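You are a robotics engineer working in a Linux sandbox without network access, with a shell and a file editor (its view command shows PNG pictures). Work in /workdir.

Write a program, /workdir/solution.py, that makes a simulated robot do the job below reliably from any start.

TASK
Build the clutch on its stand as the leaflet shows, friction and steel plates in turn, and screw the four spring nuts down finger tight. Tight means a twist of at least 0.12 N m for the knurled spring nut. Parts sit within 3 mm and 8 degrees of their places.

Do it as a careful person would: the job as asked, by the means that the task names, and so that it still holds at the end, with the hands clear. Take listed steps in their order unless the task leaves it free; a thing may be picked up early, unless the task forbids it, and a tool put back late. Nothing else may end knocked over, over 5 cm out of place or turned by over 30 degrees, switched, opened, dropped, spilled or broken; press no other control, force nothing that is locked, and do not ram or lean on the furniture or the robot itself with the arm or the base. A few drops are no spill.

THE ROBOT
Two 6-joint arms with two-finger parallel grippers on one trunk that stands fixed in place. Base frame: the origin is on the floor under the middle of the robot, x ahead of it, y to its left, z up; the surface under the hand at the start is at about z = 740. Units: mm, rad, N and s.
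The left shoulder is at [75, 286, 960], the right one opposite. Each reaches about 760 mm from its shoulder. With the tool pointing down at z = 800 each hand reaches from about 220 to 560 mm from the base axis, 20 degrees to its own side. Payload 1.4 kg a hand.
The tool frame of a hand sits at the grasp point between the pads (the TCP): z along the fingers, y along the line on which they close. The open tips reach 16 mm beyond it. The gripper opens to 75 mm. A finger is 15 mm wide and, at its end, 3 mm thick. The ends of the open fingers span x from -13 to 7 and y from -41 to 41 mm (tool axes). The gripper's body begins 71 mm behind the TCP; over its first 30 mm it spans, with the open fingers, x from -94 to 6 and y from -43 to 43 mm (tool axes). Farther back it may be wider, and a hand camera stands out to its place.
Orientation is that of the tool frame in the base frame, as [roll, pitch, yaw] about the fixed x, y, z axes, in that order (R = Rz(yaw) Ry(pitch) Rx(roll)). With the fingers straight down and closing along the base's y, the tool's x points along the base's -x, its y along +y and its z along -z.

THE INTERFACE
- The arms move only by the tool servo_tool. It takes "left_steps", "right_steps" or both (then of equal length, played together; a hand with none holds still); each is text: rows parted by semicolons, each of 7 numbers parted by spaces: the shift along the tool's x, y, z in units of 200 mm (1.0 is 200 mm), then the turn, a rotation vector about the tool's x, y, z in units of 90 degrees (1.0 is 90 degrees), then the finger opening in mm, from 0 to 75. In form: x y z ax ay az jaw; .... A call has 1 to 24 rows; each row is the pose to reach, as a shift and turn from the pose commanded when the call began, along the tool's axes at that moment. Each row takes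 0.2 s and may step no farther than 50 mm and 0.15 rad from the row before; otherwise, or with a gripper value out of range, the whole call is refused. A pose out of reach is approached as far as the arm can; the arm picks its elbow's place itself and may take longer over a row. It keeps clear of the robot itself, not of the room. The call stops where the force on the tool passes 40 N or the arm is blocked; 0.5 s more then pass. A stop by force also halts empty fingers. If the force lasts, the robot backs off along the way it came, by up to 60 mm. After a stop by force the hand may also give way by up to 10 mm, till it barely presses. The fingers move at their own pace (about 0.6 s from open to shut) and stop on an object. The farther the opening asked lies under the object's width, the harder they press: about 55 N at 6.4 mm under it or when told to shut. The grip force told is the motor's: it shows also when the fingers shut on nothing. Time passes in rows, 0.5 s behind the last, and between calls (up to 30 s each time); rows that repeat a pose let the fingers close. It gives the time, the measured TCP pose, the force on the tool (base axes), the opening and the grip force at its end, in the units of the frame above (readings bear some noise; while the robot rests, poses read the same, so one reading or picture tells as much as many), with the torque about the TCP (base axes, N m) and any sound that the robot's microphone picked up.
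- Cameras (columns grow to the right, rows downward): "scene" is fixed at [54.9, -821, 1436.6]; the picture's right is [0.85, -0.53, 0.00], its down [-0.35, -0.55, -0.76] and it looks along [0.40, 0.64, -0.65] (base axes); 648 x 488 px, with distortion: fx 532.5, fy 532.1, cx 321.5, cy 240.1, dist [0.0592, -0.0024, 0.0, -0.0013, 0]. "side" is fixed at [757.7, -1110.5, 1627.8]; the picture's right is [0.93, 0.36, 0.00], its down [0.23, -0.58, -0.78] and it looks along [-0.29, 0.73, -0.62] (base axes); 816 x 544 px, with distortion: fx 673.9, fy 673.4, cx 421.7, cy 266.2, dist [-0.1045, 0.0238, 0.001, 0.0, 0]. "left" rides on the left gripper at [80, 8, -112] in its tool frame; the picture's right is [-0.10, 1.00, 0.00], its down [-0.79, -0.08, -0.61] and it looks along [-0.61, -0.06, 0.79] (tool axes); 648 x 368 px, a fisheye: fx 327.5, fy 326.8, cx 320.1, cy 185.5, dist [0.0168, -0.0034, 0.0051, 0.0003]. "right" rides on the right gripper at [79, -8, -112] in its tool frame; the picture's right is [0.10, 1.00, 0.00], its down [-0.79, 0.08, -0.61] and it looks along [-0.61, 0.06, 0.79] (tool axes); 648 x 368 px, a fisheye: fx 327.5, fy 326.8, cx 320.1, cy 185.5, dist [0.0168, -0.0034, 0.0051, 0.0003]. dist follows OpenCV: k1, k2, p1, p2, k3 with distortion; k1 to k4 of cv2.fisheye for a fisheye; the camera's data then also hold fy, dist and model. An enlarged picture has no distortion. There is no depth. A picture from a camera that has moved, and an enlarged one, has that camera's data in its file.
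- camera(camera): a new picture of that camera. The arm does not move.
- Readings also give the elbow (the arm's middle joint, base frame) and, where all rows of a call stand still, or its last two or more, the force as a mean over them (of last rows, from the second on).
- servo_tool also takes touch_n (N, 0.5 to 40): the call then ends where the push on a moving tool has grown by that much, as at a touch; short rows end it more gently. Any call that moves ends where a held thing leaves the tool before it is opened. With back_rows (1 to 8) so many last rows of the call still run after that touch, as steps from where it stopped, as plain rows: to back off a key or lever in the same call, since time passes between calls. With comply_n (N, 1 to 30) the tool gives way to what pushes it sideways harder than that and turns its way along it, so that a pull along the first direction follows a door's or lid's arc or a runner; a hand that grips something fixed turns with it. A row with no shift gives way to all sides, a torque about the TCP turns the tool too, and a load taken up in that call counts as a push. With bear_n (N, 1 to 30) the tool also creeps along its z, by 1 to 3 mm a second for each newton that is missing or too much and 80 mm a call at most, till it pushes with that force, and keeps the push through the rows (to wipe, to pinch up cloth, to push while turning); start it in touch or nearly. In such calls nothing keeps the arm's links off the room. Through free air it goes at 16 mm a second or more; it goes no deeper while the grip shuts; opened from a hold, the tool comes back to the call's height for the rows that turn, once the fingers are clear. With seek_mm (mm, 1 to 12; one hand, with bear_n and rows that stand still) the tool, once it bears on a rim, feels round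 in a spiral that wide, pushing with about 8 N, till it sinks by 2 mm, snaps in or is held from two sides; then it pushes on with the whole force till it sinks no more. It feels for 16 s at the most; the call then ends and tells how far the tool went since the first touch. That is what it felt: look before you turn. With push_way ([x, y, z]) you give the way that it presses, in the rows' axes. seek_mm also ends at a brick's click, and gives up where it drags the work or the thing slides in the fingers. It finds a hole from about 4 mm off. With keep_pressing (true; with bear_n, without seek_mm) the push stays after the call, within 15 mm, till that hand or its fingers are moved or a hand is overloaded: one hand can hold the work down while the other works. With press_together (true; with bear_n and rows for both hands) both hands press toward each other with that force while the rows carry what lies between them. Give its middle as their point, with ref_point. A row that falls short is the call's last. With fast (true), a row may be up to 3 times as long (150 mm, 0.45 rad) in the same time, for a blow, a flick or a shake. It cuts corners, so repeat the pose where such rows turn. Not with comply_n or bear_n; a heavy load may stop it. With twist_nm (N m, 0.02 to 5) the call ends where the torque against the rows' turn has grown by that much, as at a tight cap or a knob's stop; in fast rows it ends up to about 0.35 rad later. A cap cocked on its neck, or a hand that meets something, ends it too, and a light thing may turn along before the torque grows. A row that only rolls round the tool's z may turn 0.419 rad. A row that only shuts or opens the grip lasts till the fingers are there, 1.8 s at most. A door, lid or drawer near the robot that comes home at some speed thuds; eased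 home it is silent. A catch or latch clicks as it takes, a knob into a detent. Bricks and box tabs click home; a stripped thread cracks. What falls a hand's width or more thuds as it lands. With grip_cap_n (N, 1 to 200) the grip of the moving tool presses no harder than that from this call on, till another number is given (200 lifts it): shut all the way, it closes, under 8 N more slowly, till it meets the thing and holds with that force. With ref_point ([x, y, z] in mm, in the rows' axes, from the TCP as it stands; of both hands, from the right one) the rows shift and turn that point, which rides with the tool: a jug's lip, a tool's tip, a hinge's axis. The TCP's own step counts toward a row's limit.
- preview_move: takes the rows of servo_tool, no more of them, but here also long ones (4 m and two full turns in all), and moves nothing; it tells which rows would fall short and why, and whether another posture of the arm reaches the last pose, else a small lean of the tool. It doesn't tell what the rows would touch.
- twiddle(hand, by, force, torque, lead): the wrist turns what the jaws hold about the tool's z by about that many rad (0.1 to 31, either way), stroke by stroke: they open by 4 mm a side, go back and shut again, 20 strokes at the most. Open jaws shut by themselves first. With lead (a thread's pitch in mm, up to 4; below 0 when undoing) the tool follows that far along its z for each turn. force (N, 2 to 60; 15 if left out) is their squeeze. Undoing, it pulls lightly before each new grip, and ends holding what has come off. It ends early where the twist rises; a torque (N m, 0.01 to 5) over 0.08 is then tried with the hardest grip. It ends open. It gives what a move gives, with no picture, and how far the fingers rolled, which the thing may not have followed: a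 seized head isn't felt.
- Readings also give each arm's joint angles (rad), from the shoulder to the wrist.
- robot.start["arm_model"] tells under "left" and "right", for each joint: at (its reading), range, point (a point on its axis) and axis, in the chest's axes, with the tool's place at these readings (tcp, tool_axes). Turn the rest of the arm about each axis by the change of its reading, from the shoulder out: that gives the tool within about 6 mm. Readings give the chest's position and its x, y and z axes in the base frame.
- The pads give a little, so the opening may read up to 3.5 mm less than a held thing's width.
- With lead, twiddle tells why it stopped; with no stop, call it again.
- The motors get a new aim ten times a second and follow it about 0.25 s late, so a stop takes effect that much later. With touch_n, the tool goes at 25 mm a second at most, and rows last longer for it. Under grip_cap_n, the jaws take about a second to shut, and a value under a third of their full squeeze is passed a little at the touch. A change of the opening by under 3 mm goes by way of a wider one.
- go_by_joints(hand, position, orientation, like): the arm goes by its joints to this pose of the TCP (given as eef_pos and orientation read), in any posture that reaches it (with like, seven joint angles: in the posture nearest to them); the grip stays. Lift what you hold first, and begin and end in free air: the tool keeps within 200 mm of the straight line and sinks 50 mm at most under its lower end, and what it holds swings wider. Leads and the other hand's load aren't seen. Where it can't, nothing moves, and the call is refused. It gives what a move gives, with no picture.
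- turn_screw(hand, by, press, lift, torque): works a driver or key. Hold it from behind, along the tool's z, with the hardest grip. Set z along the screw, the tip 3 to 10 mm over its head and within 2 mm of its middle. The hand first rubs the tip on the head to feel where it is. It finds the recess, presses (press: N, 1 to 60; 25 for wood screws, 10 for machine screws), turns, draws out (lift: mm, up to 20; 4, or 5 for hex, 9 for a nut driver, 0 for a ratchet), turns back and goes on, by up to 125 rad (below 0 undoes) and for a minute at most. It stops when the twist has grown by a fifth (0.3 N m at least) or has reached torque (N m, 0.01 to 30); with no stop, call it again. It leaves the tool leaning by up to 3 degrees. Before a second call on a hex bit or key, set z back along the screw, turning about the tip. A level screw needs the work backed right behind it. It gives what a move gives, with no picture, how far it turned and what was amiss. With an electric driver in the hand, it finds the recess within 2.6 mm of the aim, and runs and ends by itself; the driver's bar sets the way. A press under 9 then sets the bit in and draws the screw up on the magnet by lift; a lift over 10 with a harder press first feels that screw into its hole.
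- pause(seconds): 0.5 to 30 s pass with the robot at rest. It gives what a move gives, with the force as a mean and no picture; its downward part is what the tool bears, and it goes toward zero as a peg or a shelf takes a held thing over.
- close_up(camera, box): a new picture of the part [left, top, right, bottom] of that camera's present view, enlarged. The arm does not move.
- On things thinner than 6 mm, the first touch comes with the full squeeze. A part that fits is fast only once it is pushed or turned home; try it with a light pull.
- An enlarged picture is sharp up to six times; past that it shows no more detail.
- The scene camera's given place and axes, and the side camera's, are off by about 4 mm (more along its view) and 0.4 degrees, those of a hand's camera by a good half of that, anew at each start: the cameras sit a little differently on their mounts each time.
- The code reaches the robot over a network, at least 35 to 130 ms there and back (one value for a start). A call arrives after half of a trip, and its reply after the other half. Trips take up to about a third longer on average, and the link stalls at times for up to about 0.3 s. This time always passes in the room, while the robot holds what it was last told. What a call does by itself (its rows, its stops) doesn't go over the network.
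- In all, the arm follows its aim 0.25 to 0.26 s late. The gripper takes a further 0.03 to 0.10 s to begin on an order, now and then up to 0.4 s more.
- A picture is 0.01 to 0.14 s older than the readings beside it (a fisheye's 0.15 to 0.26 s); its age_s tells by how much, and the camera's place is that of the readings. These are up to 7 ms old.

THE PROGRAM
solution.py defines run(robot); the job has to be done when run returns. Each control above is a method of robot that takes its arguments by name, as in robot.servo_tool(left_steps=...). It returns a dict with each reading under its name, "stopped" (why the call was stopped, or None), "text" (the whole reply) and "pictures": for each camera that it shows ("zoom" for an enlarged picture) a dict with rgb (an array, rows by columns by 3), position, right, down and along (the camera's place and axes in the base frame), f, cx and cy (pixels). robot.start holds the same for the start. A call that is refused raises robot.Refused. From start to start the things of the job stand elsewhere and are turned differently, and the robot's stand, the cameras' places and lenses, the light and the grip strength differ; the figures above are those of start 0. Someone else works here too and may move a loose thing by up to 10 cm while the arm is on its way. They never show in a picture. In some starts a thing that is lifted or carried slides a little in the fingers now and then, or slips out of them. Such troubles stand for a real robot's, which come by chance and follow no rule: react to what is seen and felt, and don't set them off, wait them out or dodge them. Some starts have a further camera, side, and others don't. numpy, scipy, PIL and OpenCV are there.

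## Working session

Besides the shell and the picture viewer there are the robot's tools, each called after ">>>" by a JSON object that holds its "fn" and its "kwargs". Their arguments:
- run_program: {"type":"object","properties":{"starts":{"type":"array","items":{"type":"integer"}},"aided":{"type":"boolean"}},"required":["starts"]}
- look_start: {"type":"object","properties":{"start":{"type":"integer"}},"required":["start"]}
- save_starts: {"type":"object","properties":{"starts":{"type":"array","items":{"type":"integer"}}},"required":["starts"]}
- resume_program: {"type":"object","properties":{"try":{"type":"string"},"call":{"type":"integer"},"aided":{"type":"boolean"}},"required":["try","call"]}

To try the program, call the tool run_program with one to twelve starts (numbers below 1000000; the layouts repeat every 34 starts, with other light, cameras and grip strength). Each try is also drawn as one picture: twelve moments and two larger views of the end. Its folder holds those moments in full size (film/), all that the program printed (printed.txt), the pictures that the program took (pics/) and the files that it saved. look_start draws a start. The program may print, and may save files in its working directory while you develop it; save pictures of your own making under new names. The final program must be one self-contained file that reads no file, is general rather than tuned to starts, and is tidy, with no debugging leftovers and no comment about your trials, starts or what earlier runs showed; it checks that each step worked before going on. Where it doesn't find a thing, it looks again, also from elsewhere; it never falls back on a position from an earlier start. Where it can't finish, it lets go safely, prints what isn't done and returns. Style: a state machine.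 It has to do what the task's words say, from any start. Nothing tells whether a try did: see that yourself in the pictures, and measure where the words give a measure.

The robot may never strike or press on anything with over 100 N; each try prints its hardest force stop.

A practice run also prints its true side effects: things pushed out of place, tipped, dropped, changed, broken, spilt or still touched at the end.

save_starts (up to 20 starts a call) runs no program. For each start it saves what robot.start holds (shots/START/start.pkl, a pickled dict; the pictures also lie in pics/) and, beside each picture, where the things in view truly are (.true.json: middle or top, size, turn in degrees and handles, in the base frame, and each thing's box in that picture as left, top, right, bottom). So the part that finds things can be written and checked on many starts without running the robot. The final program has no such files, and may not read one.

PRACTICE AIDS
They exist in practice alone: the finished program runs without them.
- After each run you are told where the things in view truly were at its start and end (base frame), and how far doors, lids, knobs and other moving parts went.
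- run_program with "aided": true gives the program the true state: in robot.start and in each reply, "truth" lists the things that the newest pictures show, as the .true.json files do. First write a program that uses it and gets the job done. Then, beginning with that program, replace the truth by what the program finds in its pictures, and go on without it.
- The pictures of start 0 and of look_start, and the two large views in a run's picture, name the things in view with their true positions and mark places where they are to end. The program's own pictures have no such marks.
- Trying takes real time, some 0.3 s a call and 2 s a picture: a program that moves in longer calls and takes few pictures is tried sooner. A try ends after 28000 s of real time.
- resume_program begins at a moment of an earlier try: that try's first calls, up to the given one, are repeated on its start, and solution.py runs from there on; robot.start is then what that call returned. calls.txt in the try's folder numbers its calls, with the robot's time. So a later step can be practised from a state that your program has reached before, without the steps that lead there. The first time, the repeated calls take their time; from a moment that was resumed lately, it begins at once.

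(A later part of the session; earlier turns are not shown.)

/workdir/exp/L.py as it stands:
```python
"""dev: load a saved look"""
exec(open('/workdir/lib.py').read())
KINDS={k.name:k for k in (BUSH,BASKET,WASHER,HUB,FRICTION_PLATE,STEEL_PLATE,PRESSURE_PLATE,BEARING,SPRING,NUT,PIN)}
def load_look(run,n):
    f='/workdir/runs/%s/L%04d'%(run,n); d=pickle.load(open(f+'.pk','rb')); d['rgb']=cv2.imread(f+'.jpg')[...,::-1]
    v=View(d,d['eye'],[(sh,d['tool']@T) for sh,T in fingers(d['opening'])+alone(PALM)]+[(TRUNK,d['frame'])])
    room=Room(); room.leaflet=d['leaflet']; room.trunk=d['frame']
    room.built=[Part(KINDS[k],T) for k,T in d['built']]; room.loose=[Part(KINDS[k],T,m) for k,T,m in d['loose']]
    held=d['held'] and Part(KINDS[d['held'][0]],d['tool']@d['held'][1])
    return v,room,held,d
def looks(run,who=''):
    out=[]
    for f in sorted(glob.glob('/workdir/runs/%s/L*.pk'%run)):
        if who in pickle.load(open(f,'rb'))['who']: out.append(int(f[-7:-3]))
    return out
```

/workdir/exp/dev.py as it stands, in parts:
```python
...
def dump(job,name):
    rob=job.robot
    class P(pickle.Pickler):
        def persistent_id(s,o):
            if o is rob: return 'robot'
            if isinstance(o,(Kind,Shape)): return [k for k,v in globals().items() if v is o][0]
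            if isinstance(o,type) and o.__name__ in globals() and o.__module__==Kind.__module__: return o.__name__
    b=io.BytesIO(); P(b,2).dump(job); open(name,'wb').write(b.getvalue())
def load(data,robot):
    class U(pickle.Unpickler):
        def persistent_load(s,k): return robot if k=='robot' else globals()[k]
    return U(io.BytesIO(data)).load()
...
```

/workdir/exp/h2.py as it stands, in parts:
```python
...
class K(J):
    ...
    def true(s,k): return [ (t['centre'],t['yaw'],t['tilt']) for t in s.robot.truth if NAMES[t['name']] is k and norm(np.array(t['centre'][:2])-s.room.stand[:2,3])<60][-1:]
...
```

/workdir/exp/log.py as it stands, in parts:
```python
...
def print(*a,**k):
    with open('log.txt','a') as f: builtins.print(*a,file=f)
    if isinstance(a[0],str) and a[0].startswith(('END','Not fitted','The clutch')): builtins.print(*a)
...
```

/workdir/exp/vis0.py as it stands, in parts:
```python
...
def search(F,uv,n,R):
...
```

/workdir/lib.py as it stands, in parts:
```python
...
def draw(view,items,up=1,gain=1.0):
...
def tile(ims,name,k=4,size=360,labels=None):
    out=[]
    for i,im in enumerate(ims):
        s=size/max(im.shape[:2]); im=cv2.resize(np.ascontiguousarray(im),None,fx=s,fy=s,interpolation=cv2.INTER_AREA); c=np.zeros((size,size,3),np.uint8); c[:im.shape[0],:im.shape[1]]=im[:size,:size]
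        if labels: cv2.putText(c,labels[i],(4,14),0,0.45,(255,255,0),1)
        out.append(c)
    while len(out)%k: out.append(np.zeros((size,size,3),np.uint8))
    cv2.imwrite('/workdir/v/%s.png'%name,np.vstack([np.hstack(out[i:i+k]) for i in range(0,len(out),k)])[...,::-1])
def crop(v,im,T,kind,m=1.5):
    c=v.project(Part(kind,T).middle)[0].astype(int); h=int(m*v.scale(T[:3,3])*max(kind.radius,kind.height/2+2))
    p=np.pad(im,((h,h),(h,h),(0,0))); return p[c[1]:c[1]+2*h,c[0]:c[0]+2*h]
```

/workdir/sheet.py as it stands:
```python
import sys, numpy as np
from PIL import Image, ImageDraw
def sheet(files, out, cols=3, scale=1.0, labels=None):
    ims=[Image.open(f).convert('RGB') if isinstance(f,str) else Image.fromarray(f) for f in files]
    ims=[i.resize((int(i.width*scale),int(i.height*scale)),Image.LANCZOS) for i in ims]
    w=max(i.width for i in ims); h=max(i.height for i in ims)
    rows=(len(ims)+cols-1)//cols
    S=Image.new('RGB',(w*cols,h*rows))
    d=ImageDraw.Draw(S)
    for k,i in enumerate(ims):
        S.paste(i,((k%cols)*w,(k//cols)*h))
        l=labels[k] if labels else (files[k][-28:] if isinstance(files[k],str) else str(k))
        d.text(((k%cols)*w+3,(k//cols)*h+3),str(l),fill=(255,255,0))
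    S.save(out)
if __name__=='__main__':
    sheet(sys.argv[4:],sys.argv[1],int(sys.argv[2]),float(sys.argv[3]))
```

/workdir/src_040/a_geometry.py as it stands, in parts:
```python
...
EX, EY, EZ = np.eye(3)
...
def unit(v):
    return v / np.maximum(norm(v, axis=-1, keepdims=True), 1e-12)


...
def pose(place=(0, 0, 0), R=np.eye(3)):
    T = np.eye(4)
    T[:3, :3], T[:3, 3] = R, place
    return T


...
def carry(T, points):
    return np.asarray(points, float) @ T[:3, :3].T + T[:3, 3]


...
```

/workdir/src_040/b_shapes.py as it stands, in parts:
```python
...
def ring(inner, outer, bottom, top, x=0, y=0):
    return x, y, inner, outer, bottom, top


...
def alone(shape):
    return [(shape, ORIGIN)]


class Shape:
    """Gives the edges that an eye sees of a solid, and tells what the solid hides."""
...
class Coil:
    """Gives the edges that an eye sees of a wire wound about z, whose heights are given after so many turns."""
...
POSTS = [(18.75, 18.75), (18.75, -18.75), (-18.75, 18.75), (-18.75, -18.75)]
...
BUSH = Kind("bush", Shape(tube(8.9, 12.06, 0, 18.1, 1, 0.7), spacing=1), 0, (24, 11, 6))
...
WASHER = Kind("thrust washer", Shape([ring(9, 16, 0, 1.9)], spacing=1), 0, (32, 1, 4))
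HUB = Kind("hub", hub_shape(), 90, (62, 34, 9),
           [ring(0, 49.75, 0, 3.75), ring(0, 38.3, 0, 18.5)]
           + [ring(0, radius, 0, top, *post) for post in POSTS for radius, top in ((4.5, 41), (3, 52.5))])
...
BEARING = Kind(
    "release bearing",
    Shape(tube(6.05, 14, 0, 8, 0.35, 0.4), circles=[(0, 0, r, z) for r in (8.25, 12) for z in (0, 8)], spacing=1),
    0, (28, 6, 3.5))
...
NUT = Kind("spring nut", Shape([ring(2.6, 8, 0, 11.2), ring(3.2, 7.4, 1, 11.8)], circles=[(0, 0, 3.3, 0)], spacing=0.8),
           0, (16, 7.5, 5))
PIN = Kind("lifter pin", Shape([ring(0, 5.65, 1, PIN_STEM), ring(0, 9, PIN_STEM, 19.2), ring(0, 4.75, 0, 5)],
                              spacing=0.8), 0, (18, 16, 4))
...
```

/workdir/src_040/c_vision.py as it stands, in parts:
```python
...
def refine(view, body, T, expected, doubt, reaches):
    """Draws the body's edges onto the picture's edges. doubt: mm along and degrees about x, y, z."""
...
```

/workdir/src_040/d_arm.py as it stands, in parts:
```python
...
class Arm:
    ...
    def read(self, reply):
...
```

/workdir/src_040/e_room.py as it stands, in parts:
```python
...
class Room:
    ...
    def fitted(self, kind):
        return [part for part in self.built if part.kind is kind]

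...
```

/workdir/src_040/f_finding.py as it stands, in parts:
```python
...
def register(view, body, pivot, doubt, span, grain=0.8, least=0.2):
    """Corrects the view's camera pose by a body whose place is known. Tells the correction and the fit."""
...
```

```bash
cd /workdir && for k in spring pin bearing bush washer; do echo $k; python3 exp/stall.py $k 039 | cut -c1-230 | grep '|'; done
```

```text
spring
39:34 |(1.3,1.2,48.3)|(0.8,1.3,45.7)|(0.1,2.4,47.5)|(1.2,0.8,51.2)
39:35 |(1.8,1.7,49.8)|(1.0,1.5,52.3)|(1.7,1.2,45.3)|(2.6,1.0,48.2*)
39:38 |(0.7,-0.2,43.9)|(2.0,1.4,57.9*)|(1.1,0.8,44.7)|(1.5,0.7,46.6)
39:41 |(2.3,0.7,47.3*)|(1.8,1.7,47.9)|(2.5,1.2,46.4)|(2.1,1.2,54.2)
39:42 |(0.3,-2.2,46.4*)|(1.2,-1.3,53.2)|(1.3,1.2,45.2)
39:43 |(2.3,0.9,48.8)|(0.9,-0.6,68.8*)(2.8,0.0,50.4)|(2.8,-0.1,49.8)|(2.1,1.7,44.5)
39:49 |(1.9,0.4,48.0)|(1.4,0.6,46.8)|(2.2,-0.3,57.5*)||||(1.6,1.1,43.9)
39:51 |(0.8,0.6,51.3*)|(2.7,1.5,45.7)|(2.2,-0.9,58.2*)|(2.6,1.2,51.5)
39:54 |||(3.6,0.1,47.4)|(1.6,1.6,45.9*)|(2.9,0.6,47.1)|(1.4,0.5,46.4)
39:63 |(1.5,0.2,45.2)|(1.7,1.3,54.2)|(2.1,1.8,45.3)|(2.4,-1.6,46.0)
40:34 |(2.0,0.3,49.7)|(1.1,0.6,41.8)|(0.7,2.2,47.4*)|(1.7,0.7,55.9*)
40:35 |(2.1,1.1,48.4)|(1.6,0.9,55.1)|(2.6,0.6,50.0*)|(2.0,2.7,45.2)
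40:42 |(2.2,-2.7,42.6)|(2.0,-1.7,52.3)|(1.2,1.2,47.6)|(0.1,-0.3,45.1)
40:49 |(2.1,0.7,48.4)|(1.5,0.5,46.2)|(2.0,0.8,53.1*)|(2.3,0.4,47.5)
40:55 |(1.6,-1.0,42.6)|(2.6,0.9,46.3)|(3.2,1.3,45.9)|(-0.9,2.0,46.8)
40:63 |(1.7,1.1,42.2)|(0.8,0.6,49.2)
pin
39:38 |(-0.7,0.1,53.9*)(1.5,1.2,45.5*)
39:41 |(1.8,0.6,52.0*)(2.3,1.6,51.7*)(2.5,0.6,54.2*)
39:43 |(1.8,1.0,45.8)
39:51 |(1.1,1.3,47.3)
39:54 |(1.4,0.7,51.3*)
39:63 |(2.1,1.4,48.5*)
bearing
39:34 |(-0.4,0.3,53.8)
39:35 |(1.0,0.2,54.1)(1.0,0.0,52.7)
39:38 |(0.7,0.8,52.7)
39:41 |(0.3,-0.2,51.8)
39:42 |(0.3,0.0,52.5)
39:43 |(0.3,0.0,51.7)
39:49 |(-0.5,-0.3,52.0)
39:51 |(0.2,-0.3,52.0)
39:54 |(-0.8,-0.4,51.8)
39:63 |(0.3,-0.2,51.2)
40:34 ||(-1.1,-0.8,51.6)
40:35 |(1.0,0.4,51.0)
40:42 |(-0.1,0.5,51.8)
40:49 |(0.5,-0.1,51.8)
40:55 |(-0.7,-0.4,51.3)
40:63 |(0.2,-0.1,50.9)
bush
39:34 |(-0.2,0.4,12.5)
39:35 |(0.3,-0.3,10.4)
39:36 |
39:38 |(0.2,0.2,10.2)
39:41 |(0.1,0.2,12.7)
39:42 |(0.3,-0.1,10.7)
39:43 |(0.4,-0.4,13.1)
39:49 |(0.2,-0.1,11.3)
39:51 |(0.9,0.2,38.6*)(1.6,0.2,39.1*)(-0.4,-0.2,11.9)
39:54 |(-0.1,-0.1,10.6)
39:63 |(-0.1,-0.2,10.0)
40:34 |(0.2,-0.4,10.3)
40:35 |(-0.5,-0.2,12.2)
40:36 |(0.3,-0.2,11.0)
40:39 |(-0.4,-0.0,10.6)
40:42 |(0.3,-0.3,10.7)
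40:44 |(0.6,0.2,10.9)
40:49 |(1.0,0.6,10.2)
40:55 |(0.4,-0.3,10.6)
40:63 |(-0.3,-0.2,10.6)
washer
39:34 |(2.2,-1.2,33.0*)
39:35 |(1.6,-1.3,36.0*)(1.2,-1.4,33.7*)
39:38 |(1.1,0.7,32.6)
39:41 |(1.3,0.2,32.8*)
39:42 |(0.8,-0.8,33.5)
39:43 |(0.8,0.8,33.0)
39:49 |(1.7,0.4,35.8*)(0.9,0.3,31.9)
39:51 |(1.6,0.9,33.6)
39:54 |(2.5,0.4,37.5*)(2.7,0.6,35.0*)
39:63 |(1.3,-0.1,33.1)
40:34 |(1.3,-1.1,34.0)
40:35 |(1.1,-1.4,32.7)
40:36 |(2.3,1.0,35.5*)
40:39 |(1.2,-0.9,35.1*)
40:42 |(1.5,-0.8,34.1*)
40:44 |||||||
40:49 |(0.3,0.8,33.1)
40:55 |(0.5,-0.5,33.8*)
40:63 |(0.7,-0.5,31.1)
```

```bash
cd /workdir && cat src/c_vision.py | sed -n 1,190p
```

```text
# ---------------------------------------------------------------------------
# Vision: fitting shapes to the edges in a picture.
# ---------------------------------------------------------------------------

def eye_of(picture):
    axes = np.array([picture["right"], picture["down"], picture["along"]], float).T
    return pose(picture["position"], rot(rotvec(axes)))


class View:
    """An undistorted picture and the pose of its camera.

    Solids may stand in the way: the hand, blockers that are roughly known, and neighbours
    that are known exactly.
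    """

    def __init__(self, picture, eye, hand):
        self.eye, self.hand, self.blockers, self.neighbours = eye, hand, [], []
        self.f, self.centre = picture["f"], np.array([picture["cx"], picture["cy"]])
        self.rgb = cv2.GaussianBlur(picture["rgb"].astype(np.float32), (0, 0), 0.8)
        self.develop()

    def develop(self):
        self.tone = 8 * np.sqrt(self.rgb + 6)
        self.size = np.array(self.rgb.shape[1::-1])
        self.maps, self.traces = {}, []

    def shrunk(self, factor):
        small = copy(self)
        small.rgb = cv2.resize(self.rgb, None, fx=1 / factor, fy=1 / factor, interpolation=cv2.INTER_AREA)
        small.f, small.centre = self.f / factor, (self.centre + 0.5) / factor - 0.5
        small.develop()
        return small

    def project(self, points):
        local = (np.atleast_2d(points) - self.eye[:3, 3]) @ self.eye[:3, :3]
        return self.f * local[:, :2] / np.maximum(local[:, 2:], 1e-3) + self.centre

    def rays(self, pixels):
        flat = (np.atleast_2d(pixels) - self.centre) / self.f
        return np.c_[flat, np.ones(len(flat))] @ self.eye[:3, :3].T

    def at_height(self, pixels, z):
        rays = self.rays(pixels)
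        return self.eye[:3, 3] + rays * (z - self.eye[2, 3]) / np.minimum(rays[:, 2:], -1e-3)

    def scale(self, point):
        """Pixels to the mm at a point."""
        return self.f / max((point - self.eye[:3, 3]) @ self.eye[:3, 2], 1)

    def inside(self, pixels, margin=4):
        return ((pixels > margin) & (pixels < self.size - 1 - margin)).all(1)

    def shows(self, points, others=()):
        seen = self.inside(self.project(points))
        for solids, skin in ((self.hand + self.blockers, -1.2), (self.neighbours + list(others), Shape.SKIN)):
            for shape, T in solids:
                back = inv(T)
                seen[seen] = ~shape.hides(carry(back, self.eye[:3, 3]), carry(back, points[seen]), skin)
        return seen

    def silhouette(self, points):
        """The mask of the convex hull of the points."""
        mask = np.zeros(self.size[::-1], np.uint8)
        return cv2.fillConvexPoly(mask, cv2.convexHull(self.project(points).clip(-9999, 9999).astype(np.int32)), 1) > 0

    def sample(self, image, pixels):
        pixels = pixels.astype(np.float32)
        return cv2.remap(image, pixels[..., 0], pixels[..., 1], cv2.INTER_LINEAR, borderMode=cv2.BORDER_REPLICATE)

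    def trace(self, body, T):
        """Points on the edges in view of a body at T, and points just ahead of them, in the body's frame.

        For a body of many shapes, this is worked out only once for poses that look nearly alike.
        """
        for known, pixels, pairs in self.traces:
            if known is body and np.abs(self.project(carry(T, pairs[0])) - pixels).max() < 7:
                return pairs
        solids, pairs = [(shape, T @ local) for shape, local in body], []
        for k, (shape, place) in enumerate(solids):
            edge, tangent = shape.edges(carry(inv(place), self.eye[:3, 3]))
            seen = self.shows(carry(place, edge), solids[:k] + solids[k + 1:])
            pairs.append(carry(body[k][1], [edge[seen], edge[seen] + 0.01 * tangent[seen]]))
        pairs = np.concatenate(pairs, 1)
        if len(body) > 2 and pairs.size:
            self.traces.append((body, self.project(carry(T, pairs[0])), pairs))
        return pairs

    def outline(self, body, T):
        """Edges in view of a body (shapes with their poses in its frame) at T: points, pixels, normals."""
        points, ahead = carry(T, self.trace(body, T))
        pixels = self.project(points)
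        along = unit(self.project(ahead) - pixels)
        return points, pixels, np.c_[along[:, 1], -along[:, 0]]

    def nearest_edges(self, pixels, normals, reach):
        """Along each normal: the offset of the likeliest edge, and its strength."""
        span = int(np.ceil(reach)) + 2
        steps = np.arange(-span, span + 1)
        line = pixels[:, None] + steps[:, None] * normals[:, None]
        aside = 1.5 * normals[:, None, ::-1] * (1, -1)
        profile = sum(self.sample(self.tone, line + k * aside) for k in (-1, 0, 1)) / 3
        slope = norm(profile[:, 2:] - profile[:, :-2], axis=2)
        a, b, c = slope[:, :-2], slope[:, 1:-1], slope[:, 2:]
        strength = b / (b + 12) * ((b >= a) & (b >= c) & (b > 2.5))
        best = (strength * np.exp(-1.5 * (steps[2:-2] / reach) ** 2)).argmax(1)
        a, b, c, strength = (m[np.arange(len(best)), best] for m in (a, b, c, strength))
        return steps[2:-2][best] + 0.5 * (a - c) / np.minimum(a - 2 * b + c, -1e-6) * (strength > 0), strength

    def edge_maps(self, shrink):
        """For eight directions, how strong an edge runs near each pixel of the shrunken picture."""
        if shrink not in self.maps:
            small = cv2.resize(self.tone, None, fx=1 / shrink, fy=1 / shrink, interpolation=cv2.INTER_AREA)
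            gx, gy = cv2.Sobel(small, -1, 1, 0) / 4, cv2.Sobel(small, -1, 0, 1) / 4
            maps = np.array([norm(np.cos(a) * gx + np.sin(a) * gy, axis=2) for a in np.arange(8) * np.pi / 8])
            maps = np.maximum(maps - 0.7 * np.roll(maps, 4, 0) - 1, 0)
            self.maps[shrink] = np.array([cv2.GaussianBlur(m / (m + 12), (0, 0), 0.9) for m in maps], np.float32)
        return self.maps[shrink]


class Fit:
    """A pose found in a picture; match tells how well the shape's edges are borne out."""

    def __init__(self, T, match=0.0, count=0):
        self.T, self.match, self.count = T, match, count


def refine(view, body, T, expected, doubt, reaches):
    """Draws the body's edges onto the picture's edges. doubt: mm along and degrees about x, y, z."""
    prior = np.diag(1 / (np.array(doubt, float) * [1, 1, 1, DEG, DEG, DEG]) ** 2)
    for reach in reaches:
        points, pixels, normals = view.outline(body, T)
        if len(points) < 12:
            return Fit(T)
        offset, strength = view.nearest_edges(pixels, normals, reach)
        local, goal = carry(inv(T), points), pixels + offset[:, None] * normals
        for width in np.maximum(0.7, reach * np.array([0.7, 0.5, 0.4, 0.3])):
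            points = carry(T, local)
            pixels = view.project(points)
            depth = (points - view.eye[:3, 3]) @ view.eye[:3, 2]
            pull = np.c_[view.f * normals, -(normals * (pixels - view.centre)).sum(1)] @ view.eye[:3, :3].T
            pull /= depth[:, None]
            error, J = ((pixels - goal) * normals).sum(1), np.c_[pull, np.cross(points - T[:3, 3], pull)]
            weight = strength / (1 + (error / width) ** 2) ** 2 * min(1, 150 / len(error)) / width ** 2
            slope = J.T @ (weight * error) + prior @ step_to(expected, T)
            T = nudged(T, -np.linalg.solve(J.T @ (J * weight[:, None]) + prior, slope))
    return Fit(T, float(np.mean(strength * np.exp(-0.5 * error ** 2))), len(error))


def scan(view, body, guesses, span, grain, peaks=1):
    """Slides each guess over the picture by up to span mm, in steps of grain mm; best first."""
    scale = view.scale(guesses[0][:3, 3])
    shrink = max(1.0, round(2 * grain * scale) / 2)
    reach = int(np.ceil(span * scale / shrink))
    maps = np.pad(view.edge_maps(shrink), ((0, 0), (reach + 1,) * 2, (reach + 1,) * 2))
    windows = np.lib.stride_tricks.sliding_window_view(maps, (2 * reach + 1,) * 2, (1, 2))
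    results = []
    for T in guesses:
        _, pixels, normals = view.outline(body, T)
        if len(pixels) < 12:
            continue
        some = slice(None, None, len(pixels) // 400 + 1)
        u, v = np.round((pixels[some] + 0.5) / shrink + 0.5).astype(int).T
        direction = np.round(np.arctan2(normals[some, 1], normals[some, 0]) * 8 / np.pi).astype(int) % 8
        score = windows[direction, v, u].mean(0)
        for _ in range(peaks):
            row, column = np.unravel_index(score.argmax(), score.shape)
            middle = view.project(T[:3, 3]) + shrink * np.array([column - reach, row - reach])
            place = view.eye[:3, 3] + view.rays(middle)[0] * view.f / view.scale(T[:3, 3])
            results.append(Fit(pose(place, T[:3, :3]), score.max(), len(pixels)))
            score[max(row - 2, 0):row + 3, max(column - 2, 0):column + 3] = 0
    return sorted(results, key=lambda fit: -fit.match)


def best_of(fits):
    return max(fits, key=lambda fit: fit.match)


def locate(view, body, expected, doubt, span, turns=(0,), grain=0.8, tries=5):
    """Finds a body within span mm across the line of sight, and within its doubt in depth."""
    sight = unit(expected[:3, 3] - view.eye[:3, 3])
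    depths = np.arange(-(doubt[2] // 1.5), doubt[2] // 1.5 + 1) * 2.5
    guesses = [pose(sight * depth) @ expected @ spin(turn) for depth in depths for turn in turns]
    starts = [fit.T for fit in scan(view, body, guesses, span, grain, 2)[:tries]] or [expected]
    fit = best_of(refine(view, body, T, pose(expected[:3, 3], T[:3, :3]), doubt, (7, 4, 2.5)) for T in starts)
    return refine(view, body, fit.T, expected @ spin(yaw_of(inv(expected) @ fit.T)), doubt, (3, 2, 2))
```

```bash
cd /workdir && cat > exp/bias.py <<'P'
import re,glob,sys,numpy as np
np.set_printoptions(precision=1,suppress=True)
num=lambda s:np.array([float(x) for x in s.split()])
names=['bush','basket','washer','hub']+['pl']*5+['pp','bearing']+['spring']*4+['nut']*4+['pin']
D={}
for run in sorted(glob.glob('/workdir/runs/039*')+glob.glob('/workdir/runs/040*')):
    L=open(run+'/log.txt').read().split('\n'); k=0
    for l in L:
        m=re.match(r'\[(\d+)\].*#(\d+) (\w+)',l)
        if m: k=int(m.group(2))
        m=re.search(r'(line_up|enter)<.*held \[(.*?)\] TRUE \[(.*?)\]',l)
        if m and k<20: D.setdefault(names[k],{}).setdefault(run[-10:],[]).append(num(m.group(2))-num(m.group(3)))
for n,d in D.items():
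    a=np.array([np.median(v,0) for v in d.values()]); print(n,len(a),'median',np.median(a,0),'spread',np.std(a-np.median(a,0),0))
    if n in('spring','pin'): print(' '.join(map(str,a)))
P
python3 exp/bias.py; ./lg 040_start34 500 560 190 | grep -v "lined\|sink" | head -30
```

```text
bush 19 median [ 0.2 -0.1  0.7] spread [0.3 0.3 0.5]
basket 19 median [-0.2  0.2  0.6] spread [0.5 0.4 0.5]
washer 19 median [ 1.2  0.1 -0.1] spread [2.7 1.6 2. ]
hub 18 median [ 0.2  0.2 -0.4] spread [1.5 1.3 0.3]
pl 18 median [0.1 0.  0.2] spread [1.6 1.2 0.2]
pp 16 median [ 0.  -0.2  0.4] spread [1.7 1.5 0.3]
bearing 16 median [ 1.1  0.1 -0.2] spread [1.7 1.6 0.2]
spring 16 median [ 2.4  0.7 -1.4] spread [1.6 1.8 0.4]
[ 2.   0.8 -1.8] [ 2.1  0.8 -0.7] [ 3.8  0.6 -1.3] [ 2.8  1.7 -0.9] [ 1.8 -1.9 -1.7] [ 2.4  0.2 -1.8] [ 1.1  0.4 -1.8] [ 3.7  0.9 -1. ] [ 2.3  2.2 -1.5] [ 2.8  0.6 -1. ] [ 1.7  0.7 -1.7] [ 3.1  1.3 -0.9] [ 2.  -1.8 -0.7] [ 2.3  0.4 -1.9] [ 2.7  1.2 -1.7] [ 8.4 -5.8 -0.8]
pin 6 median [ 1.1  0.9 -1. ] spread [0.9 0.5 3.5]
[ 2.9  1.2 -1.8] [ 1.2  1.7 -0.4] [ 0.9  0.7 -1.1] [ 0.9  1.  -0.9] [ 0.2  0.8 -0.9] [  2.1  -0.1 -10.4]
 L501 line_up<enter m=0.36 n=2074 [0.5 0. 0.8 0. 0. 0. ] held [-20.1 17.9 76.2] TRUE [-22. 18. 79.] y-99 t0
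 lower left [0.8 0.3 -1.5] [0.3 0.4 0.6]
 L508 enter<fit m=0.34 n=1791 [-0.9 -0.4 -1. -0. -0.1 0. ] held [-18. 18.1 49.7] TRUE [-20. 18. 52.] y-99 t0
 let go at [-18. 18.1 49.7] tilt 0 [0.8 0.2 -0.3]
[510] t828 w1279 #11 CHECK
 L512 see_site<check m=0.29 n=2129 [-1.3 0.9 2.5 0.6 0.5 0. ]
 mate basket [0.3 0.2 -14.2] [0. 1. 9.5] y-104 t0 hub [-0.3 -0.4 93.4] [0. 0. 19.8] y-177 t0 releas [-0.3 -0.4 3.4] [0. 0. 47.] y54 t0
 L512 placed m=0.39 n=118 [0.3 -0.1 -1.1 -1.7 1. -0.1] TRUE [-19. 18. 42.] y-94 t0
[512] t829 w1285 #12 LOOK right spring[-63. -134. -6.] t0 y5 m0.69 r28 yaw 15 tilt 15 w15 TRUE [-63. -135. -16.] y157 t0
 L514 look<advance m=0.29 n=194 [-3.8 -0. 0.9 -0.4 0.1 -0.4]
 L514 found spring[-61. -135. -6.] t0 y85 m0.59
[514] t834 w1294 #12 PICK right spring[-61. -135. -6.] t0 y85 m0.59 r28 yaw 15 tilt 15 w15 TRUE [-63. -135. -16.] y157 t0
 L517 seen spring[-58. -135. -8.] t0 y55 m0.55 [2.4 -0.8 -2.3]
 L519 seen spring[-62. -135. -5.] t1 y55 m0.54 [-0.8 -0.6 1.1]
 L526 hold [0.1 -0. 0.5 0.2 0. -30. ] tilt 0.3 open 13.6 sq 53 TRUE [-64. -135. 30.] y157 t0
[526] t856 w1313 #12 FIT
 L529 hold [0. 0. -0.1 0.1 0.1 -0. ] tilt 0.1 open 13.6 sq 53 TRUE [15. 18. 86.] y166 t0
 L530 see_site<fit m=0.35 n=1674 [0.8 0.9 1. 0.2 -0.1 -0. ] held [16.3 18.5 86.3] TRUE [15. 18. 86.] y166 t0
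 mate basket [0.1 0.2 -14.2] [0. 1. 9.5] y-104 t0 hub [-0.2 -0.4 93. ] [0. 0. 19.8] y-177 t0 releas [-0.2 -0.4 3. ] [0. 0. 47.] y54 t0
 L532 line_up<enter m=0.35 n=1563 [-0.5 0.1 0.2 -0.1 -0.1 0. ] held [19.3 19.7 74.8] TRUE [18. 19. 75.] y166 t1
 lower left [0.7 0.4 -2.4] [1.1 0.5 1.7]
 L540 enter<fit m=0.33 n=1686 [-0.1 -0.2 -0.1 -0.1 0.1 0. ] held [18.6 19.9 41.8] TRUE [17. 19. 42.] y166 t0
 let go at [18.6 19.9 41.8] tilt 0 [3.8 1.7 3.7]
[542] t877 w1358 #12 CHECK
 L544 see_site<check m=0.36 n=1684 [-0.5 1.2 1.3 0.3 -0.1 -0. ]
 mate basket [0.5 0.5 -14.3] [0. 1. 9.5] y-104 t0 hub [-0.2 -0.4 92.7] [0. 0. 19.8] y-177 t0 releas [-0.2 -0.4 2.7] [-1. 0. 47.] y54 t0
 L544 placed m=0.39 n=116 [0.1 -0.1 -1.6 -1.2 3.2 0. ] TRUE [17. 19. 42.] y166 t0
[544] t878 w1363 #13 LOOK right spring[-67. -236. -7.] t0 y89 m0.61 r28 yaw -15 tilt 15 w15 TRUE [-66. -236. -16.] y-107 t0
 L546 look<advance m=0.42 n=22 [-1.5 -2. 0.6 0. 0. 0.3]
 L546 found spring[-65. -235. -6.] t0 y36 m0.59; lifter_pin[-82. -277. -6.] t0 y5 m0.65
```

```bash
cd /workdir && sed -n 1,118p src/b_shapes.py; cat lib.py; python3 - <<'P'
import json,glob
for f in glob.glob('/workdir/shots/0/pics/*scene*.true.json')[:1]:
    d=json.load(open(f)); 
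    L=d if isinstance(d,list) else d.get('things',d)
    seen=set()
    for t in L:
        if t['name'] not in seen: seen.add(t['name']); print(t['name'],t.get('size'))
P
```

```text
# ---------------------------------------------------------------------------
# Shapes: what each thing looks like, as rings and convex blocks about its z.
# ---------------------------------------------------------------------------

def ring(inner, outer, bottom, top, x=0, y=0):
    return x, y, inner, outer, bottom, top


def tube(inner, outer, bottom, top, chamfer, countersink):
    """Two rings that make one with its outer and inner rims broken."""
    low = max(chamfer, countersink)
    return [ring(inner, outer, bottom + low, top - low), ring(inner + countersink, outer - chamfer, bottom, top)]


def block(*layers):
    """Corners of a convex block from its rectangles (z, x from, x to, half width in y)."""
    return np.array([(x, y, z) for z, x0, x1, w in layers for x in (x0, x1) for y in (-w, w)], float)


def cuboid(x, y, half_x, half_y, bottom, top):
    return block(*[(z, x - half_x, x + half_x, half_y) for z in (bottom, top)]) + y * EY


def around(count, corners, first=0):
    return [carry(spin(first + 360 * k / count), corners) for k in range(count)]


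def alone(shape):
    return [(shape, ORIGIN)]


class Shape:
    """Gives the edges that an eye sees of a solid, and tells what the solid hides."""

    SKIN = 0.15

    def __init__(self, rings=(), blocks=(), circles=(), lines=(), spacing=2.0):
        self.rings, self.spacing = np.array(rings, float).reshape(-1, 6), spacing
        circles, lines, faces = list(circles), list(lines), []
        for x, y, inner, outer, bottom, top in self.rings:
            circles += [(x, y, r, z) for r in (inner, outer) if r for z in (bottom, top)]
        for corners in blocks:
            hull = ConvexHull(corners)
            faces.append(np.unique(hull.equations.round(5), axis=0))
            for i, j in np.ndindex(hull.neighbors.shape):
                k = hull.neighbors[i, j]
                if k > i and hull.equations[i, :3] @ hull.equations[k, :3] < 0.97:
                    lines.append(corners[np.delete(hull.simplices[i], j)])
        most = max(map(len, faces), default=1)
        self.faces = np.array([np.resize(f, (most, 4)) for f in faces]).reshape(-1, most, 4)
        pieces = [self.circle(*c) for c in circles] + [self.line(*ends) for ends in lines]
        self.creases = np.vstack(pieces)

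    def circle(self, x, y, radius, z):
        a = np.linspace(0, 2 * np.pi, int(2 * np.pi * radius / self.spacing) + 4, endpoint=False)
        c, s, o = np.cos(a), np.sin(a), 0 * a
        return np.c_[x + radius * c, y + radius * s, z + o, -s, c, o]

    def line(self, a, b):
        a, b = np.array(a, float), np.array(b, float)
        count = int(round(norm(b - a) / self.spacing))
        along = (np.arange(count)[:, None] + 0.5) / max(count, 1)
        return np.c_[a + along * (b - a), np.tile(unit(b - a), (count, 1))]

    def edges(self, eye):
        """Points and tangents of the edges in view of the eye, in the shape's frame."""
        pieces = [self.creases]
        for x, y, _, radius, bottom, top in self.rings:
            dx, dy = eye[:2] - (x, y)
            if np.hypot(dx, dy) > 1.05 * radius:
                for side in (-1, 1):
                    a = np.arctan2(dy, dx) + side * np.arccos(radius / np.hypot(dx, dy))
                    foot = x + radius * np.cos(a), y + radius * np.sin(a)
                    pieces.append(self.line((*foot, bottom), (*foot, top)))
        edges = np.vstack(pieces)
        edges = edges[~self.hides(eye, edges[:, :3])]
        return edges[:, :3], edges[:, 3:]

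    def hides(self, eye, points, skin=SKIN):
        """Which points the solid, shrunk by skin, hides from the eye."""
        way = eye - points + 1e-7
        x, y, inner, outer, bottom, top = self.rings.T[..., None]
        px, py, flat = points[:, 0] - x, points[:, 1] - y, (way[:, :2] ** 2).sum(1)
        nearest = -(px * way[:, 0] + py * way[:, 1]) / flat
        miss = px ** 2 + py ** 2 - nearest ** 2 * flat
        wall = np.sqrt(np.maximum((outer - skin) ** 2 - miss, 0) / flat)
        bore = np.sqrt(np.maximum((inner > 0) * (inner + skin) ** 2 - miss, 0) / flat)
        a, b = (bottom + skin - points[:, 2]) / way[:, 2], (top - skin - points[:, 2]) / way[:, 2]
        enter = np.maximum(np.maximum(np.minimum(a, b), nearest - wall), 0)
        leave = np.minimum(np.minimum(np.maximum(a, b), nearest + wall), 1)
        hidden = ((leave > enter) & ((enter < nearest - bore) | (leave > nearest + bore))).any(0)
        if len(self.faces):
            rate = self.faces[..., :3] @ way.T
            cross = -(self.faces[..., :3] @ points.T + self.faces[..., 3:] + skin) / rate
            enter = np.where(rate < 0, cross, 0).max(1)
            hidden |= (np.where(rate > 0, cross, 1).min(1) > np.maximum(enter, 0)).any(0)
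        return hidden


class Coil:
    """Gives the edges that an eye sees of a wire wound about z, whose heights are given after so many turns."""

    def __init__(self, radius, wire, turns, heights):
        t = np.linspace(0, turns[-1], 240)
        self.core = np.c_[radius * np.cos(2 * np.pi * t), radius * np.sin(2 * np.pi * t), np.interp(t, turns, heights)]
        self.wire, self.along = wire, unit(np.gradient(self.core, axis=0))

    def edges(self, eye):
        side = self.wire * unit(np.cross(self.along, eye - self.core))
        points = np.vstack([self.core + side, self.core - side])
        to_core = self.core - points[:, None]
        ahead = (to_core @ unit(eye - points)[..., None])[..., 0]
        seen = ~((ahead > 1.5 * self.wire) & ((to_core ** 2).sum(2) - ahead ** 2 < 1.1 * self.wire ** 2)).any(1)
        return points[seen], np.vstack([self.along] * 2)[seen]


"""dev: exec the source modules into one namespace, plus drawing helpers"""
import sys; sys.path.insert(0,"/workdir")
import glob as _g
for _f in sorted(_g.glob('/workdir/src/[a-z]_*.py')): exec(compile(open(_f).read(),_f,'exec'))
import pickle,sys,time,json,glob,os
from sheet import sheet
np.set_printoptions(precision=2,suppress=True,linewidth=200)
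def draw(view,items,up=1,gain=1.0):
    im=np.clip(view.rgb*gain,0,255).astype(np.uint8)
    if up!=1: im=cv2.resize(im,None,fx=up,fy=up,interpolation=cv2.INTER_CUBIC)
    for body,T in items:
        P,px,n=view.outline(body,T)
        if not len(P): continue
        off,st=view.nearest_edges(px,n,2)
        for u,o,s in zip(px,off,st):
            x,y=np.round((u+0.5)*up-0.5).astype(int); im[y:y+2,x:x+2]=(0,255,0) if s>0 and abs(o)<1.0 else (255,0,255)
    return im
def show(T): return step_to(np.eye(4),T)/[1,1,1,DEG,DEG,DEG]
def tile(ims,name,k=4,size=360,labels=None):
    out=[]
    for i,im in enumerate(ims):
        s=size/max(im.shape[:2]); im=cv2.resize(np.ascontiguousarray(im),None,fx=s,fy=s,interpolation=cv2.INTER_AREA); c=np.zeros((size,size,3),np.uint8); c[:im.shape[0],:im.shape[1]]=im[:size,:size]
        if labels: cv2.putText(c,labels[i],(4,14),0,0.45,(255,255,0),1)
        out.append(c)
    while len(out)%k: out.append(np.zeros((size,size,3),np.uint8))
    cv2.imwrite('/workdir/v/%s.png'%name,np.vstack([np.hstack(out[i:i+k]) for i in range(0,len(out),k)])[...,::-1])
def crop(v,im,T,kind,m=1.5):
    c=v.project(Part(kind,T).middle)[0].astype(int); h=int(m*v.scale(T[:3,3])*max(kind.radius,kind.height/2+2))
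    p=np.pad(im,((h,h),(h,h),(0,0))); return p[c[1]:c[1]+2*h,c[0]:c[0]+2*h]
bronze bush [24.0, 24.0, 18.0]
clutch basket [117.0, 117.0, 29.0]
thrust washer [32.0, 32.0, 2.0]
clutch hub [100.0, 100.0, 53.0]
friction plate [110.0, 110.0, 3.0]
steel plate [99.0, 99.0, 2.0]
pressure plate [99.0, 99.0, 17.0]
release bearing [28.0, 28.0, 8.0]
clutch spring [15.0, 15.0, 20.0]
lifter pin [18.0, 18.0, 20.0]
```

```bash
cd /workdir && cat > exp/f1.py <<'P'
exec(open('/workdir/exp/L.py').read())
import re
num=lambda s:np.array([float(x) for x in s.split()])
names=['bush','basket','washer','hub']+['pl']*5+['pp','bearing']+['spring']*4+['nut']*4+['pin']
S={}
for run in sorted(glob.glob('/workdir/runs/039*')+glob.glob('/workdir/runs/040*')):
    L=open(run+'/log.txt').read().split('\n'); k=0; r=run.split('/')[-1]; cnt={}
    for i,l in enumerate(L):
        m=re.match(r'\[(\d+)\].*#(\d+) (\w+)',l)
        if m: k=int(m.group(2))
        if k>=20: continue
        nm=names[k]
        if nm not in('spring','nut','pin','bearing','bush','washer'): continue
        m=re.search(r'L(\d+) (line_up|enter)<.*held \[(.*?)\]( TRUE \[(.*?)\])?',l)
        if not m: continue
        n=int(m.group(1)); held=num(m.group(3))
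        if nm=='nut':
            if m.group(2)!='enter' or held[2]>67.6: continue
        elif not m.group(5) or m.group(2)=='enter' or norm(held-num(m.group(5)))>5 or cnt.get(k,0)>=(1 if nm=='spring' else 2): continue
        cnt[k]=cnt.get(k,0)+1
        v,room,part,d=load_look(r,n)
        if not part: continue
        v.blockers.append((part.kind.shape,part.T))
        C,f=register(v,room.assembly,25*EZ,(1.5,1.5,1,.3,.3,.1),3,0.8,0.13); v.blockers=[]
        T=C@part.T
        if nm=='nut':
            hub=room.fitted(HUB)[0].T; true=min((carry(hub,np.r_[p,0]) for p in POSTS),key=lambda p:norm((p-T[:3,3])[:2])); true[2]=np.nan
        else: true=num(m.group(5))
        S.setdefault(nm,[]).append((r,n,v.eye,[(T_) for _,T_ in v.hand],T,true))
pickle.dump(S,open('/workdir/exp/f1.pkl','wb')); print({k:len(v) for k,v in S.items()})
P
time python3 exp/f1.py
cat > exp/f2.py <<'P'
exec(open('/workdir/exp/L.py').read())
S=pickle.load(open('/workdir/exp/f1.pkl','rb'))
def views(nm,most=30):
    out=[]
    for r,n,eye,hand,T,true in S[nm][::max(1,len(S[nm])//most)]:
        v=load_look(r,n)[0]; v.eye=eye; v.hand=[(s,t) for (s,_),t in zip(v.hand,hand)]; out.append((v,T,true))
    return out
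def test(V,shape,label):
    e=[];ms=[]
    for v,T,true in V:
        f=refine(v,alone(shape),T,T,[4,4,4,1.5,1.5,3],(5,3,2,2,2)); d=f.T[:3,3]-true; s=unit(T[:3,3]-v.eye[:3,3])
        e.append(d[:2]@s[:2]/(s[:2]@s[:2]) if np.isnan(d[2]) else d@s); ms.append(f.match)
    print(label,'depth err %.2f sd %.2f match %.3f'%(np.median(e),np.std(e),np.mean(ms)),flush=True); return np.array(e)
if __name__=='__main__':
    V=views('nut')
    for R,H in ((8,11.8),(7.85,11.8),(7.85,11.6),(7.85,11.3),(7.85,12),(7.7,11.8),(8,11.4)):
        test(V,Shape([ring(2.6,R,0,H-.6),ring(3.2,R-.6,1,H)],circles=[(0,0,3.3,0)],spacing=.8),'nut %s %s'%(R,H))
    V=views('spring')
    for R,w,a,b in ((6.5,.9,.9,19.1),(6.37,.9,.9,19.1),(6.37,.9,.9,18.75),(6.37,.8,.9,19.1),(6.37,1,.9,19.1),(6.25,.9,.9,19.1),(6.37,.9,.7,19.3),(6.37,.9,1.1,18.9),(6.5,.9,1.2,18.8)):
        test(V,Coil(R,w,(0,.3,5.3,5.6),(a,a,b,b)),'spring %s %s %s %s'%(R,w,a,b))
    for nm,kind in (('pin',PIN),('bearing',BEARING),('bush',BUSH),('washer',WASHER)): test(views(nm),kind.shape,nm)
P
time python3 exp/f2.py
```

```text
{'bush': 32, 'washer': 26, 'bearing': 27, 'spring': 57, 'nut': 38, 'pin': 9}
nut 8 11.8 depth err 6.84 sd 1.36 match 0.495
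nut 7.85 11.8 depth err 5.56 sd 1.60 match 0.479
nut 7.85 11.6 depth err 4.24 sd 1.54 match 0.482
nut 7.85 11.3 depth err 2.47 sd 1.32 match 0.485
nut 7.85 12 depth err 6.31 sd 1.71 match 0.469
nut 7.7 11.8 depth err 3.54 sd 1.87 match 0.458
nut 8 11.4 depth err 4.33 sd 1.21 match 0.499
spring 6.5 0.9 0.9 19.1 depth err 2.69 sd 1.32 match 0.512
spring 6.37 0.9 0.9 19.1 depth err 1.50 sd 1.02 match 0.508
spring 6.37 0.9 0.9 18.75 depth err -0.31 sd 0.91 match 0.508
spring 6.37 0.8 0.9 19.1 depth err 1.65 sd 0.99 match 0.494
spring 6.37 1 0.9 19.1 depth err 2.01 sd 1.52 match 0.460
spring 6.25 0.9 0.9 19.1 depth err 0.40 sd 1.18 match 0.501
spring 6.37 0.9 0.7 19.3 depth err 3.37 sd 1.41 match 0.504
spring 6.37 0.9 1.1 18.9 depth err -0.41 sd 0.79 match 0.507
spring 6.5 0.9 1.2 18.8 depth err -0.01 sd 1.34 match 0.504
pin depth err 1.25 sd 1.74 match 0.335
bearing depth err 0.29 sd 0.89 match 0.506
bush depth err -0.29 sd 0.96 match 0.464
washer depth err 3.63 sd 1.45 match 0.591
real	0m25.219s
user	0m24.677s
sys	0m0.276s

real	0m18.736s
user	0m18.236s
sys	0m0.592s
```

```bash
cd /workdir && cat > exp/f3.py <<'P'
exec(open('/workdir/exp/f2.py').read().split("if __name__")[0])
def score(V,shape):
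    e=[];ms=[]
    for v,T,true in V:
        s=unit(T[:3,3]-v.eye[:3,3]); d=T[:3,3]-true
        T=pose(-s*(d[:2]@s[:2]/(s[:2]@s[:2]) if np.isnan(d[2]) else d@s))@T
        f=refine(v,alone(shape),T,T,[4,4,4,1.5,1.5,3],(5,3,2,2,2)); d=f.T[:3,3]-true
        e.append(d[:2]@s[:2]/(s[:2]@s[:2]) if np.isnan(d[2]) else d@s); ms.append(f.match)
    return np.mean(ms)-0.012*abs(np.mean(e))-0.01*np.std(e),np.mean(e),np.std(e),np.mean(ms)
def climb(V,make,x,steps,rounds=3):
    x=np.array(x,float); best=score(V,make(*x))
    for r in range(rounds):
        for i,s in enumerate(steps):
            for sg in (1,-1):
                while s:
                    y=x.copy(); y[i]+=sg*s/(1+r); b=score(V,make(*y))
                    if b[0]>best[0]+1e-4: x,best=y,b
                    else: break
        print(x,np.array(best).round(3).tolist(),flush=True)
w=sys.argv[1]; V=views(w,19)
if w=='nut': climb(V,lambda R,H,c,ct,b,bt,b0,z0:Shape([ring(b,R,0,H-ct),ring(bt,R-c,z0,H)],circles=[(0,0,b0,0)],spacing=.8),(7.77,11.1,.6,.6,2.6,3.2,3.3,1),(.1,.2,.2,.2,.2,.2,0,0))
if w=='spring': climb(V,lambda R,w,a,b,t0,t1,t2:Coil(R,w,(0,t0,t1,t2),(a,a,b,b)),(6.37,.9,1,19,.3,5.3,5.6),(.1,.06,.15,.15,.1,.1,.1))
if w=='washer': climb(V,lambda a,b,h:Shape([ring(a,b,0,h)],spacing=1),(8.8,15.7,1.9),(.15,.15,.2))
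if w=='pin': climb(V,lambda r1,z1,st,R,H,r0,z0:Shape([ring(0,r1,z1,st),ring(0,R,st,H),ring(0,r0,0,z0)],spacing=.8),(5.65,1,11.2,9,19.2,4.75,5),(.15,.3,.3,.15,.3,.2,0))
P
(python3 exp/f3.py nut > v/n.txt; python3 exp/f3.py washer >> v/n.txt) & (python3 exp/f3.py spring > v/s.txt; python3 exp/f3.py pin >> v/s.txt); wait; cat v/n.txt v/s.txt
```

```text
[ 7.87 10.9   0.6   0.6   2.4   3.    3.3   1.  ] [0.506, -0.384, 1.069, 0.522]
[ 7.92 10.9   0.6   0.6   2.5   3.    3.3   1.  ] [0.511, 0.05, 1.041, 0.522]
[ 7.92 10.9   0.6   0.6   2.5   2.93  3.3   1.  ] [0.513, -0.005, 1.024, 0.523]
[ 8.95 15.55  1.9 ] [0.573, 0.154, 1.262, 0.587]
[ 8.95 15.55  1.9 ] [0.573, 0.154, 1.262, 0.587]
[ 8.95 15.55  1.83] [0.574, -0.456, 0.855, 0.588]
[ 6.37  0.84  1.15 19.    0.3   5.3   5.6 ] [0.484, -0.168, 0.687, 0.493]
[ 6.37  0.87  1.07 19.    0.3   5.3   5.6 ] [0.488, 0.057, 0.669, 0.495]
[ 6.37  0.87  1.07 19.    0.3   5.3   5.67] [0.489, 0.048, 0.633, 0.496]
[ 5.35  1.   11.2   9.   19.2   1.95  5.  ] [0.345, 0.123, 1.312, 0.36]
[ 5.27  1.   11.2   9.   19.05  1.95  5.  ] [0.351, -0.589, 0.802, 0.366]
[ 5.32  1.   11.1   9.   19.05  1.95  5.  ] [0.358, -0.078, 0.774, 0.367]
```

```bash
cd /workdir && cat > exp/f4.py <<'P'
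exec(open('/workdir/exp/f2.py').read().split("if __name__")[0])
ims=[]
for nm,kind,sh,ks in (('pin',PIN,Shape([ring(0,5.35,1,11.1),ring(0,9,11.1,19.05)],spacing=.8),(0,4)),('nut',NUT,Shape([ring(2.5,7.92,0,10.3),ring(2.93,7.32,1,10.9)],circles=[(0,0,3.3,0)],spacing=.8),(3,20))):
    V=views(nm,50)
    for k in ks:
        v,T,true=V[k]; f=refine(v,alone(sh),T,T,[4,4,4,1.5,1.5,3],(5,3,2,2,2)); print(f.T[:3,3],true,f.match)
        ims+=[crop(v,draw(v,[],gain=1.8),f.T,kind,1.4),crop(v,draw(v,[(alone(sh),f.T)],gain=1.8),f.T,kind,1.4)]
tile(ims,'a',4,380)
P
python3 exp/f4.py
```

```text
[-0.28 -2.18 59.78] [-2.  -2.  59.9] 0.47838456199185836
[-0.35 -1.88 60.3 ] [ 0.  -1.  60.9] 0.329852037214396
[ 19.71 -19.1   67.77] [ 19.   -18.46    nan] 0.5139573188751682
[22.73 13.73 66.19] [19.9  17.39   nan] 0.4588755758369232
```

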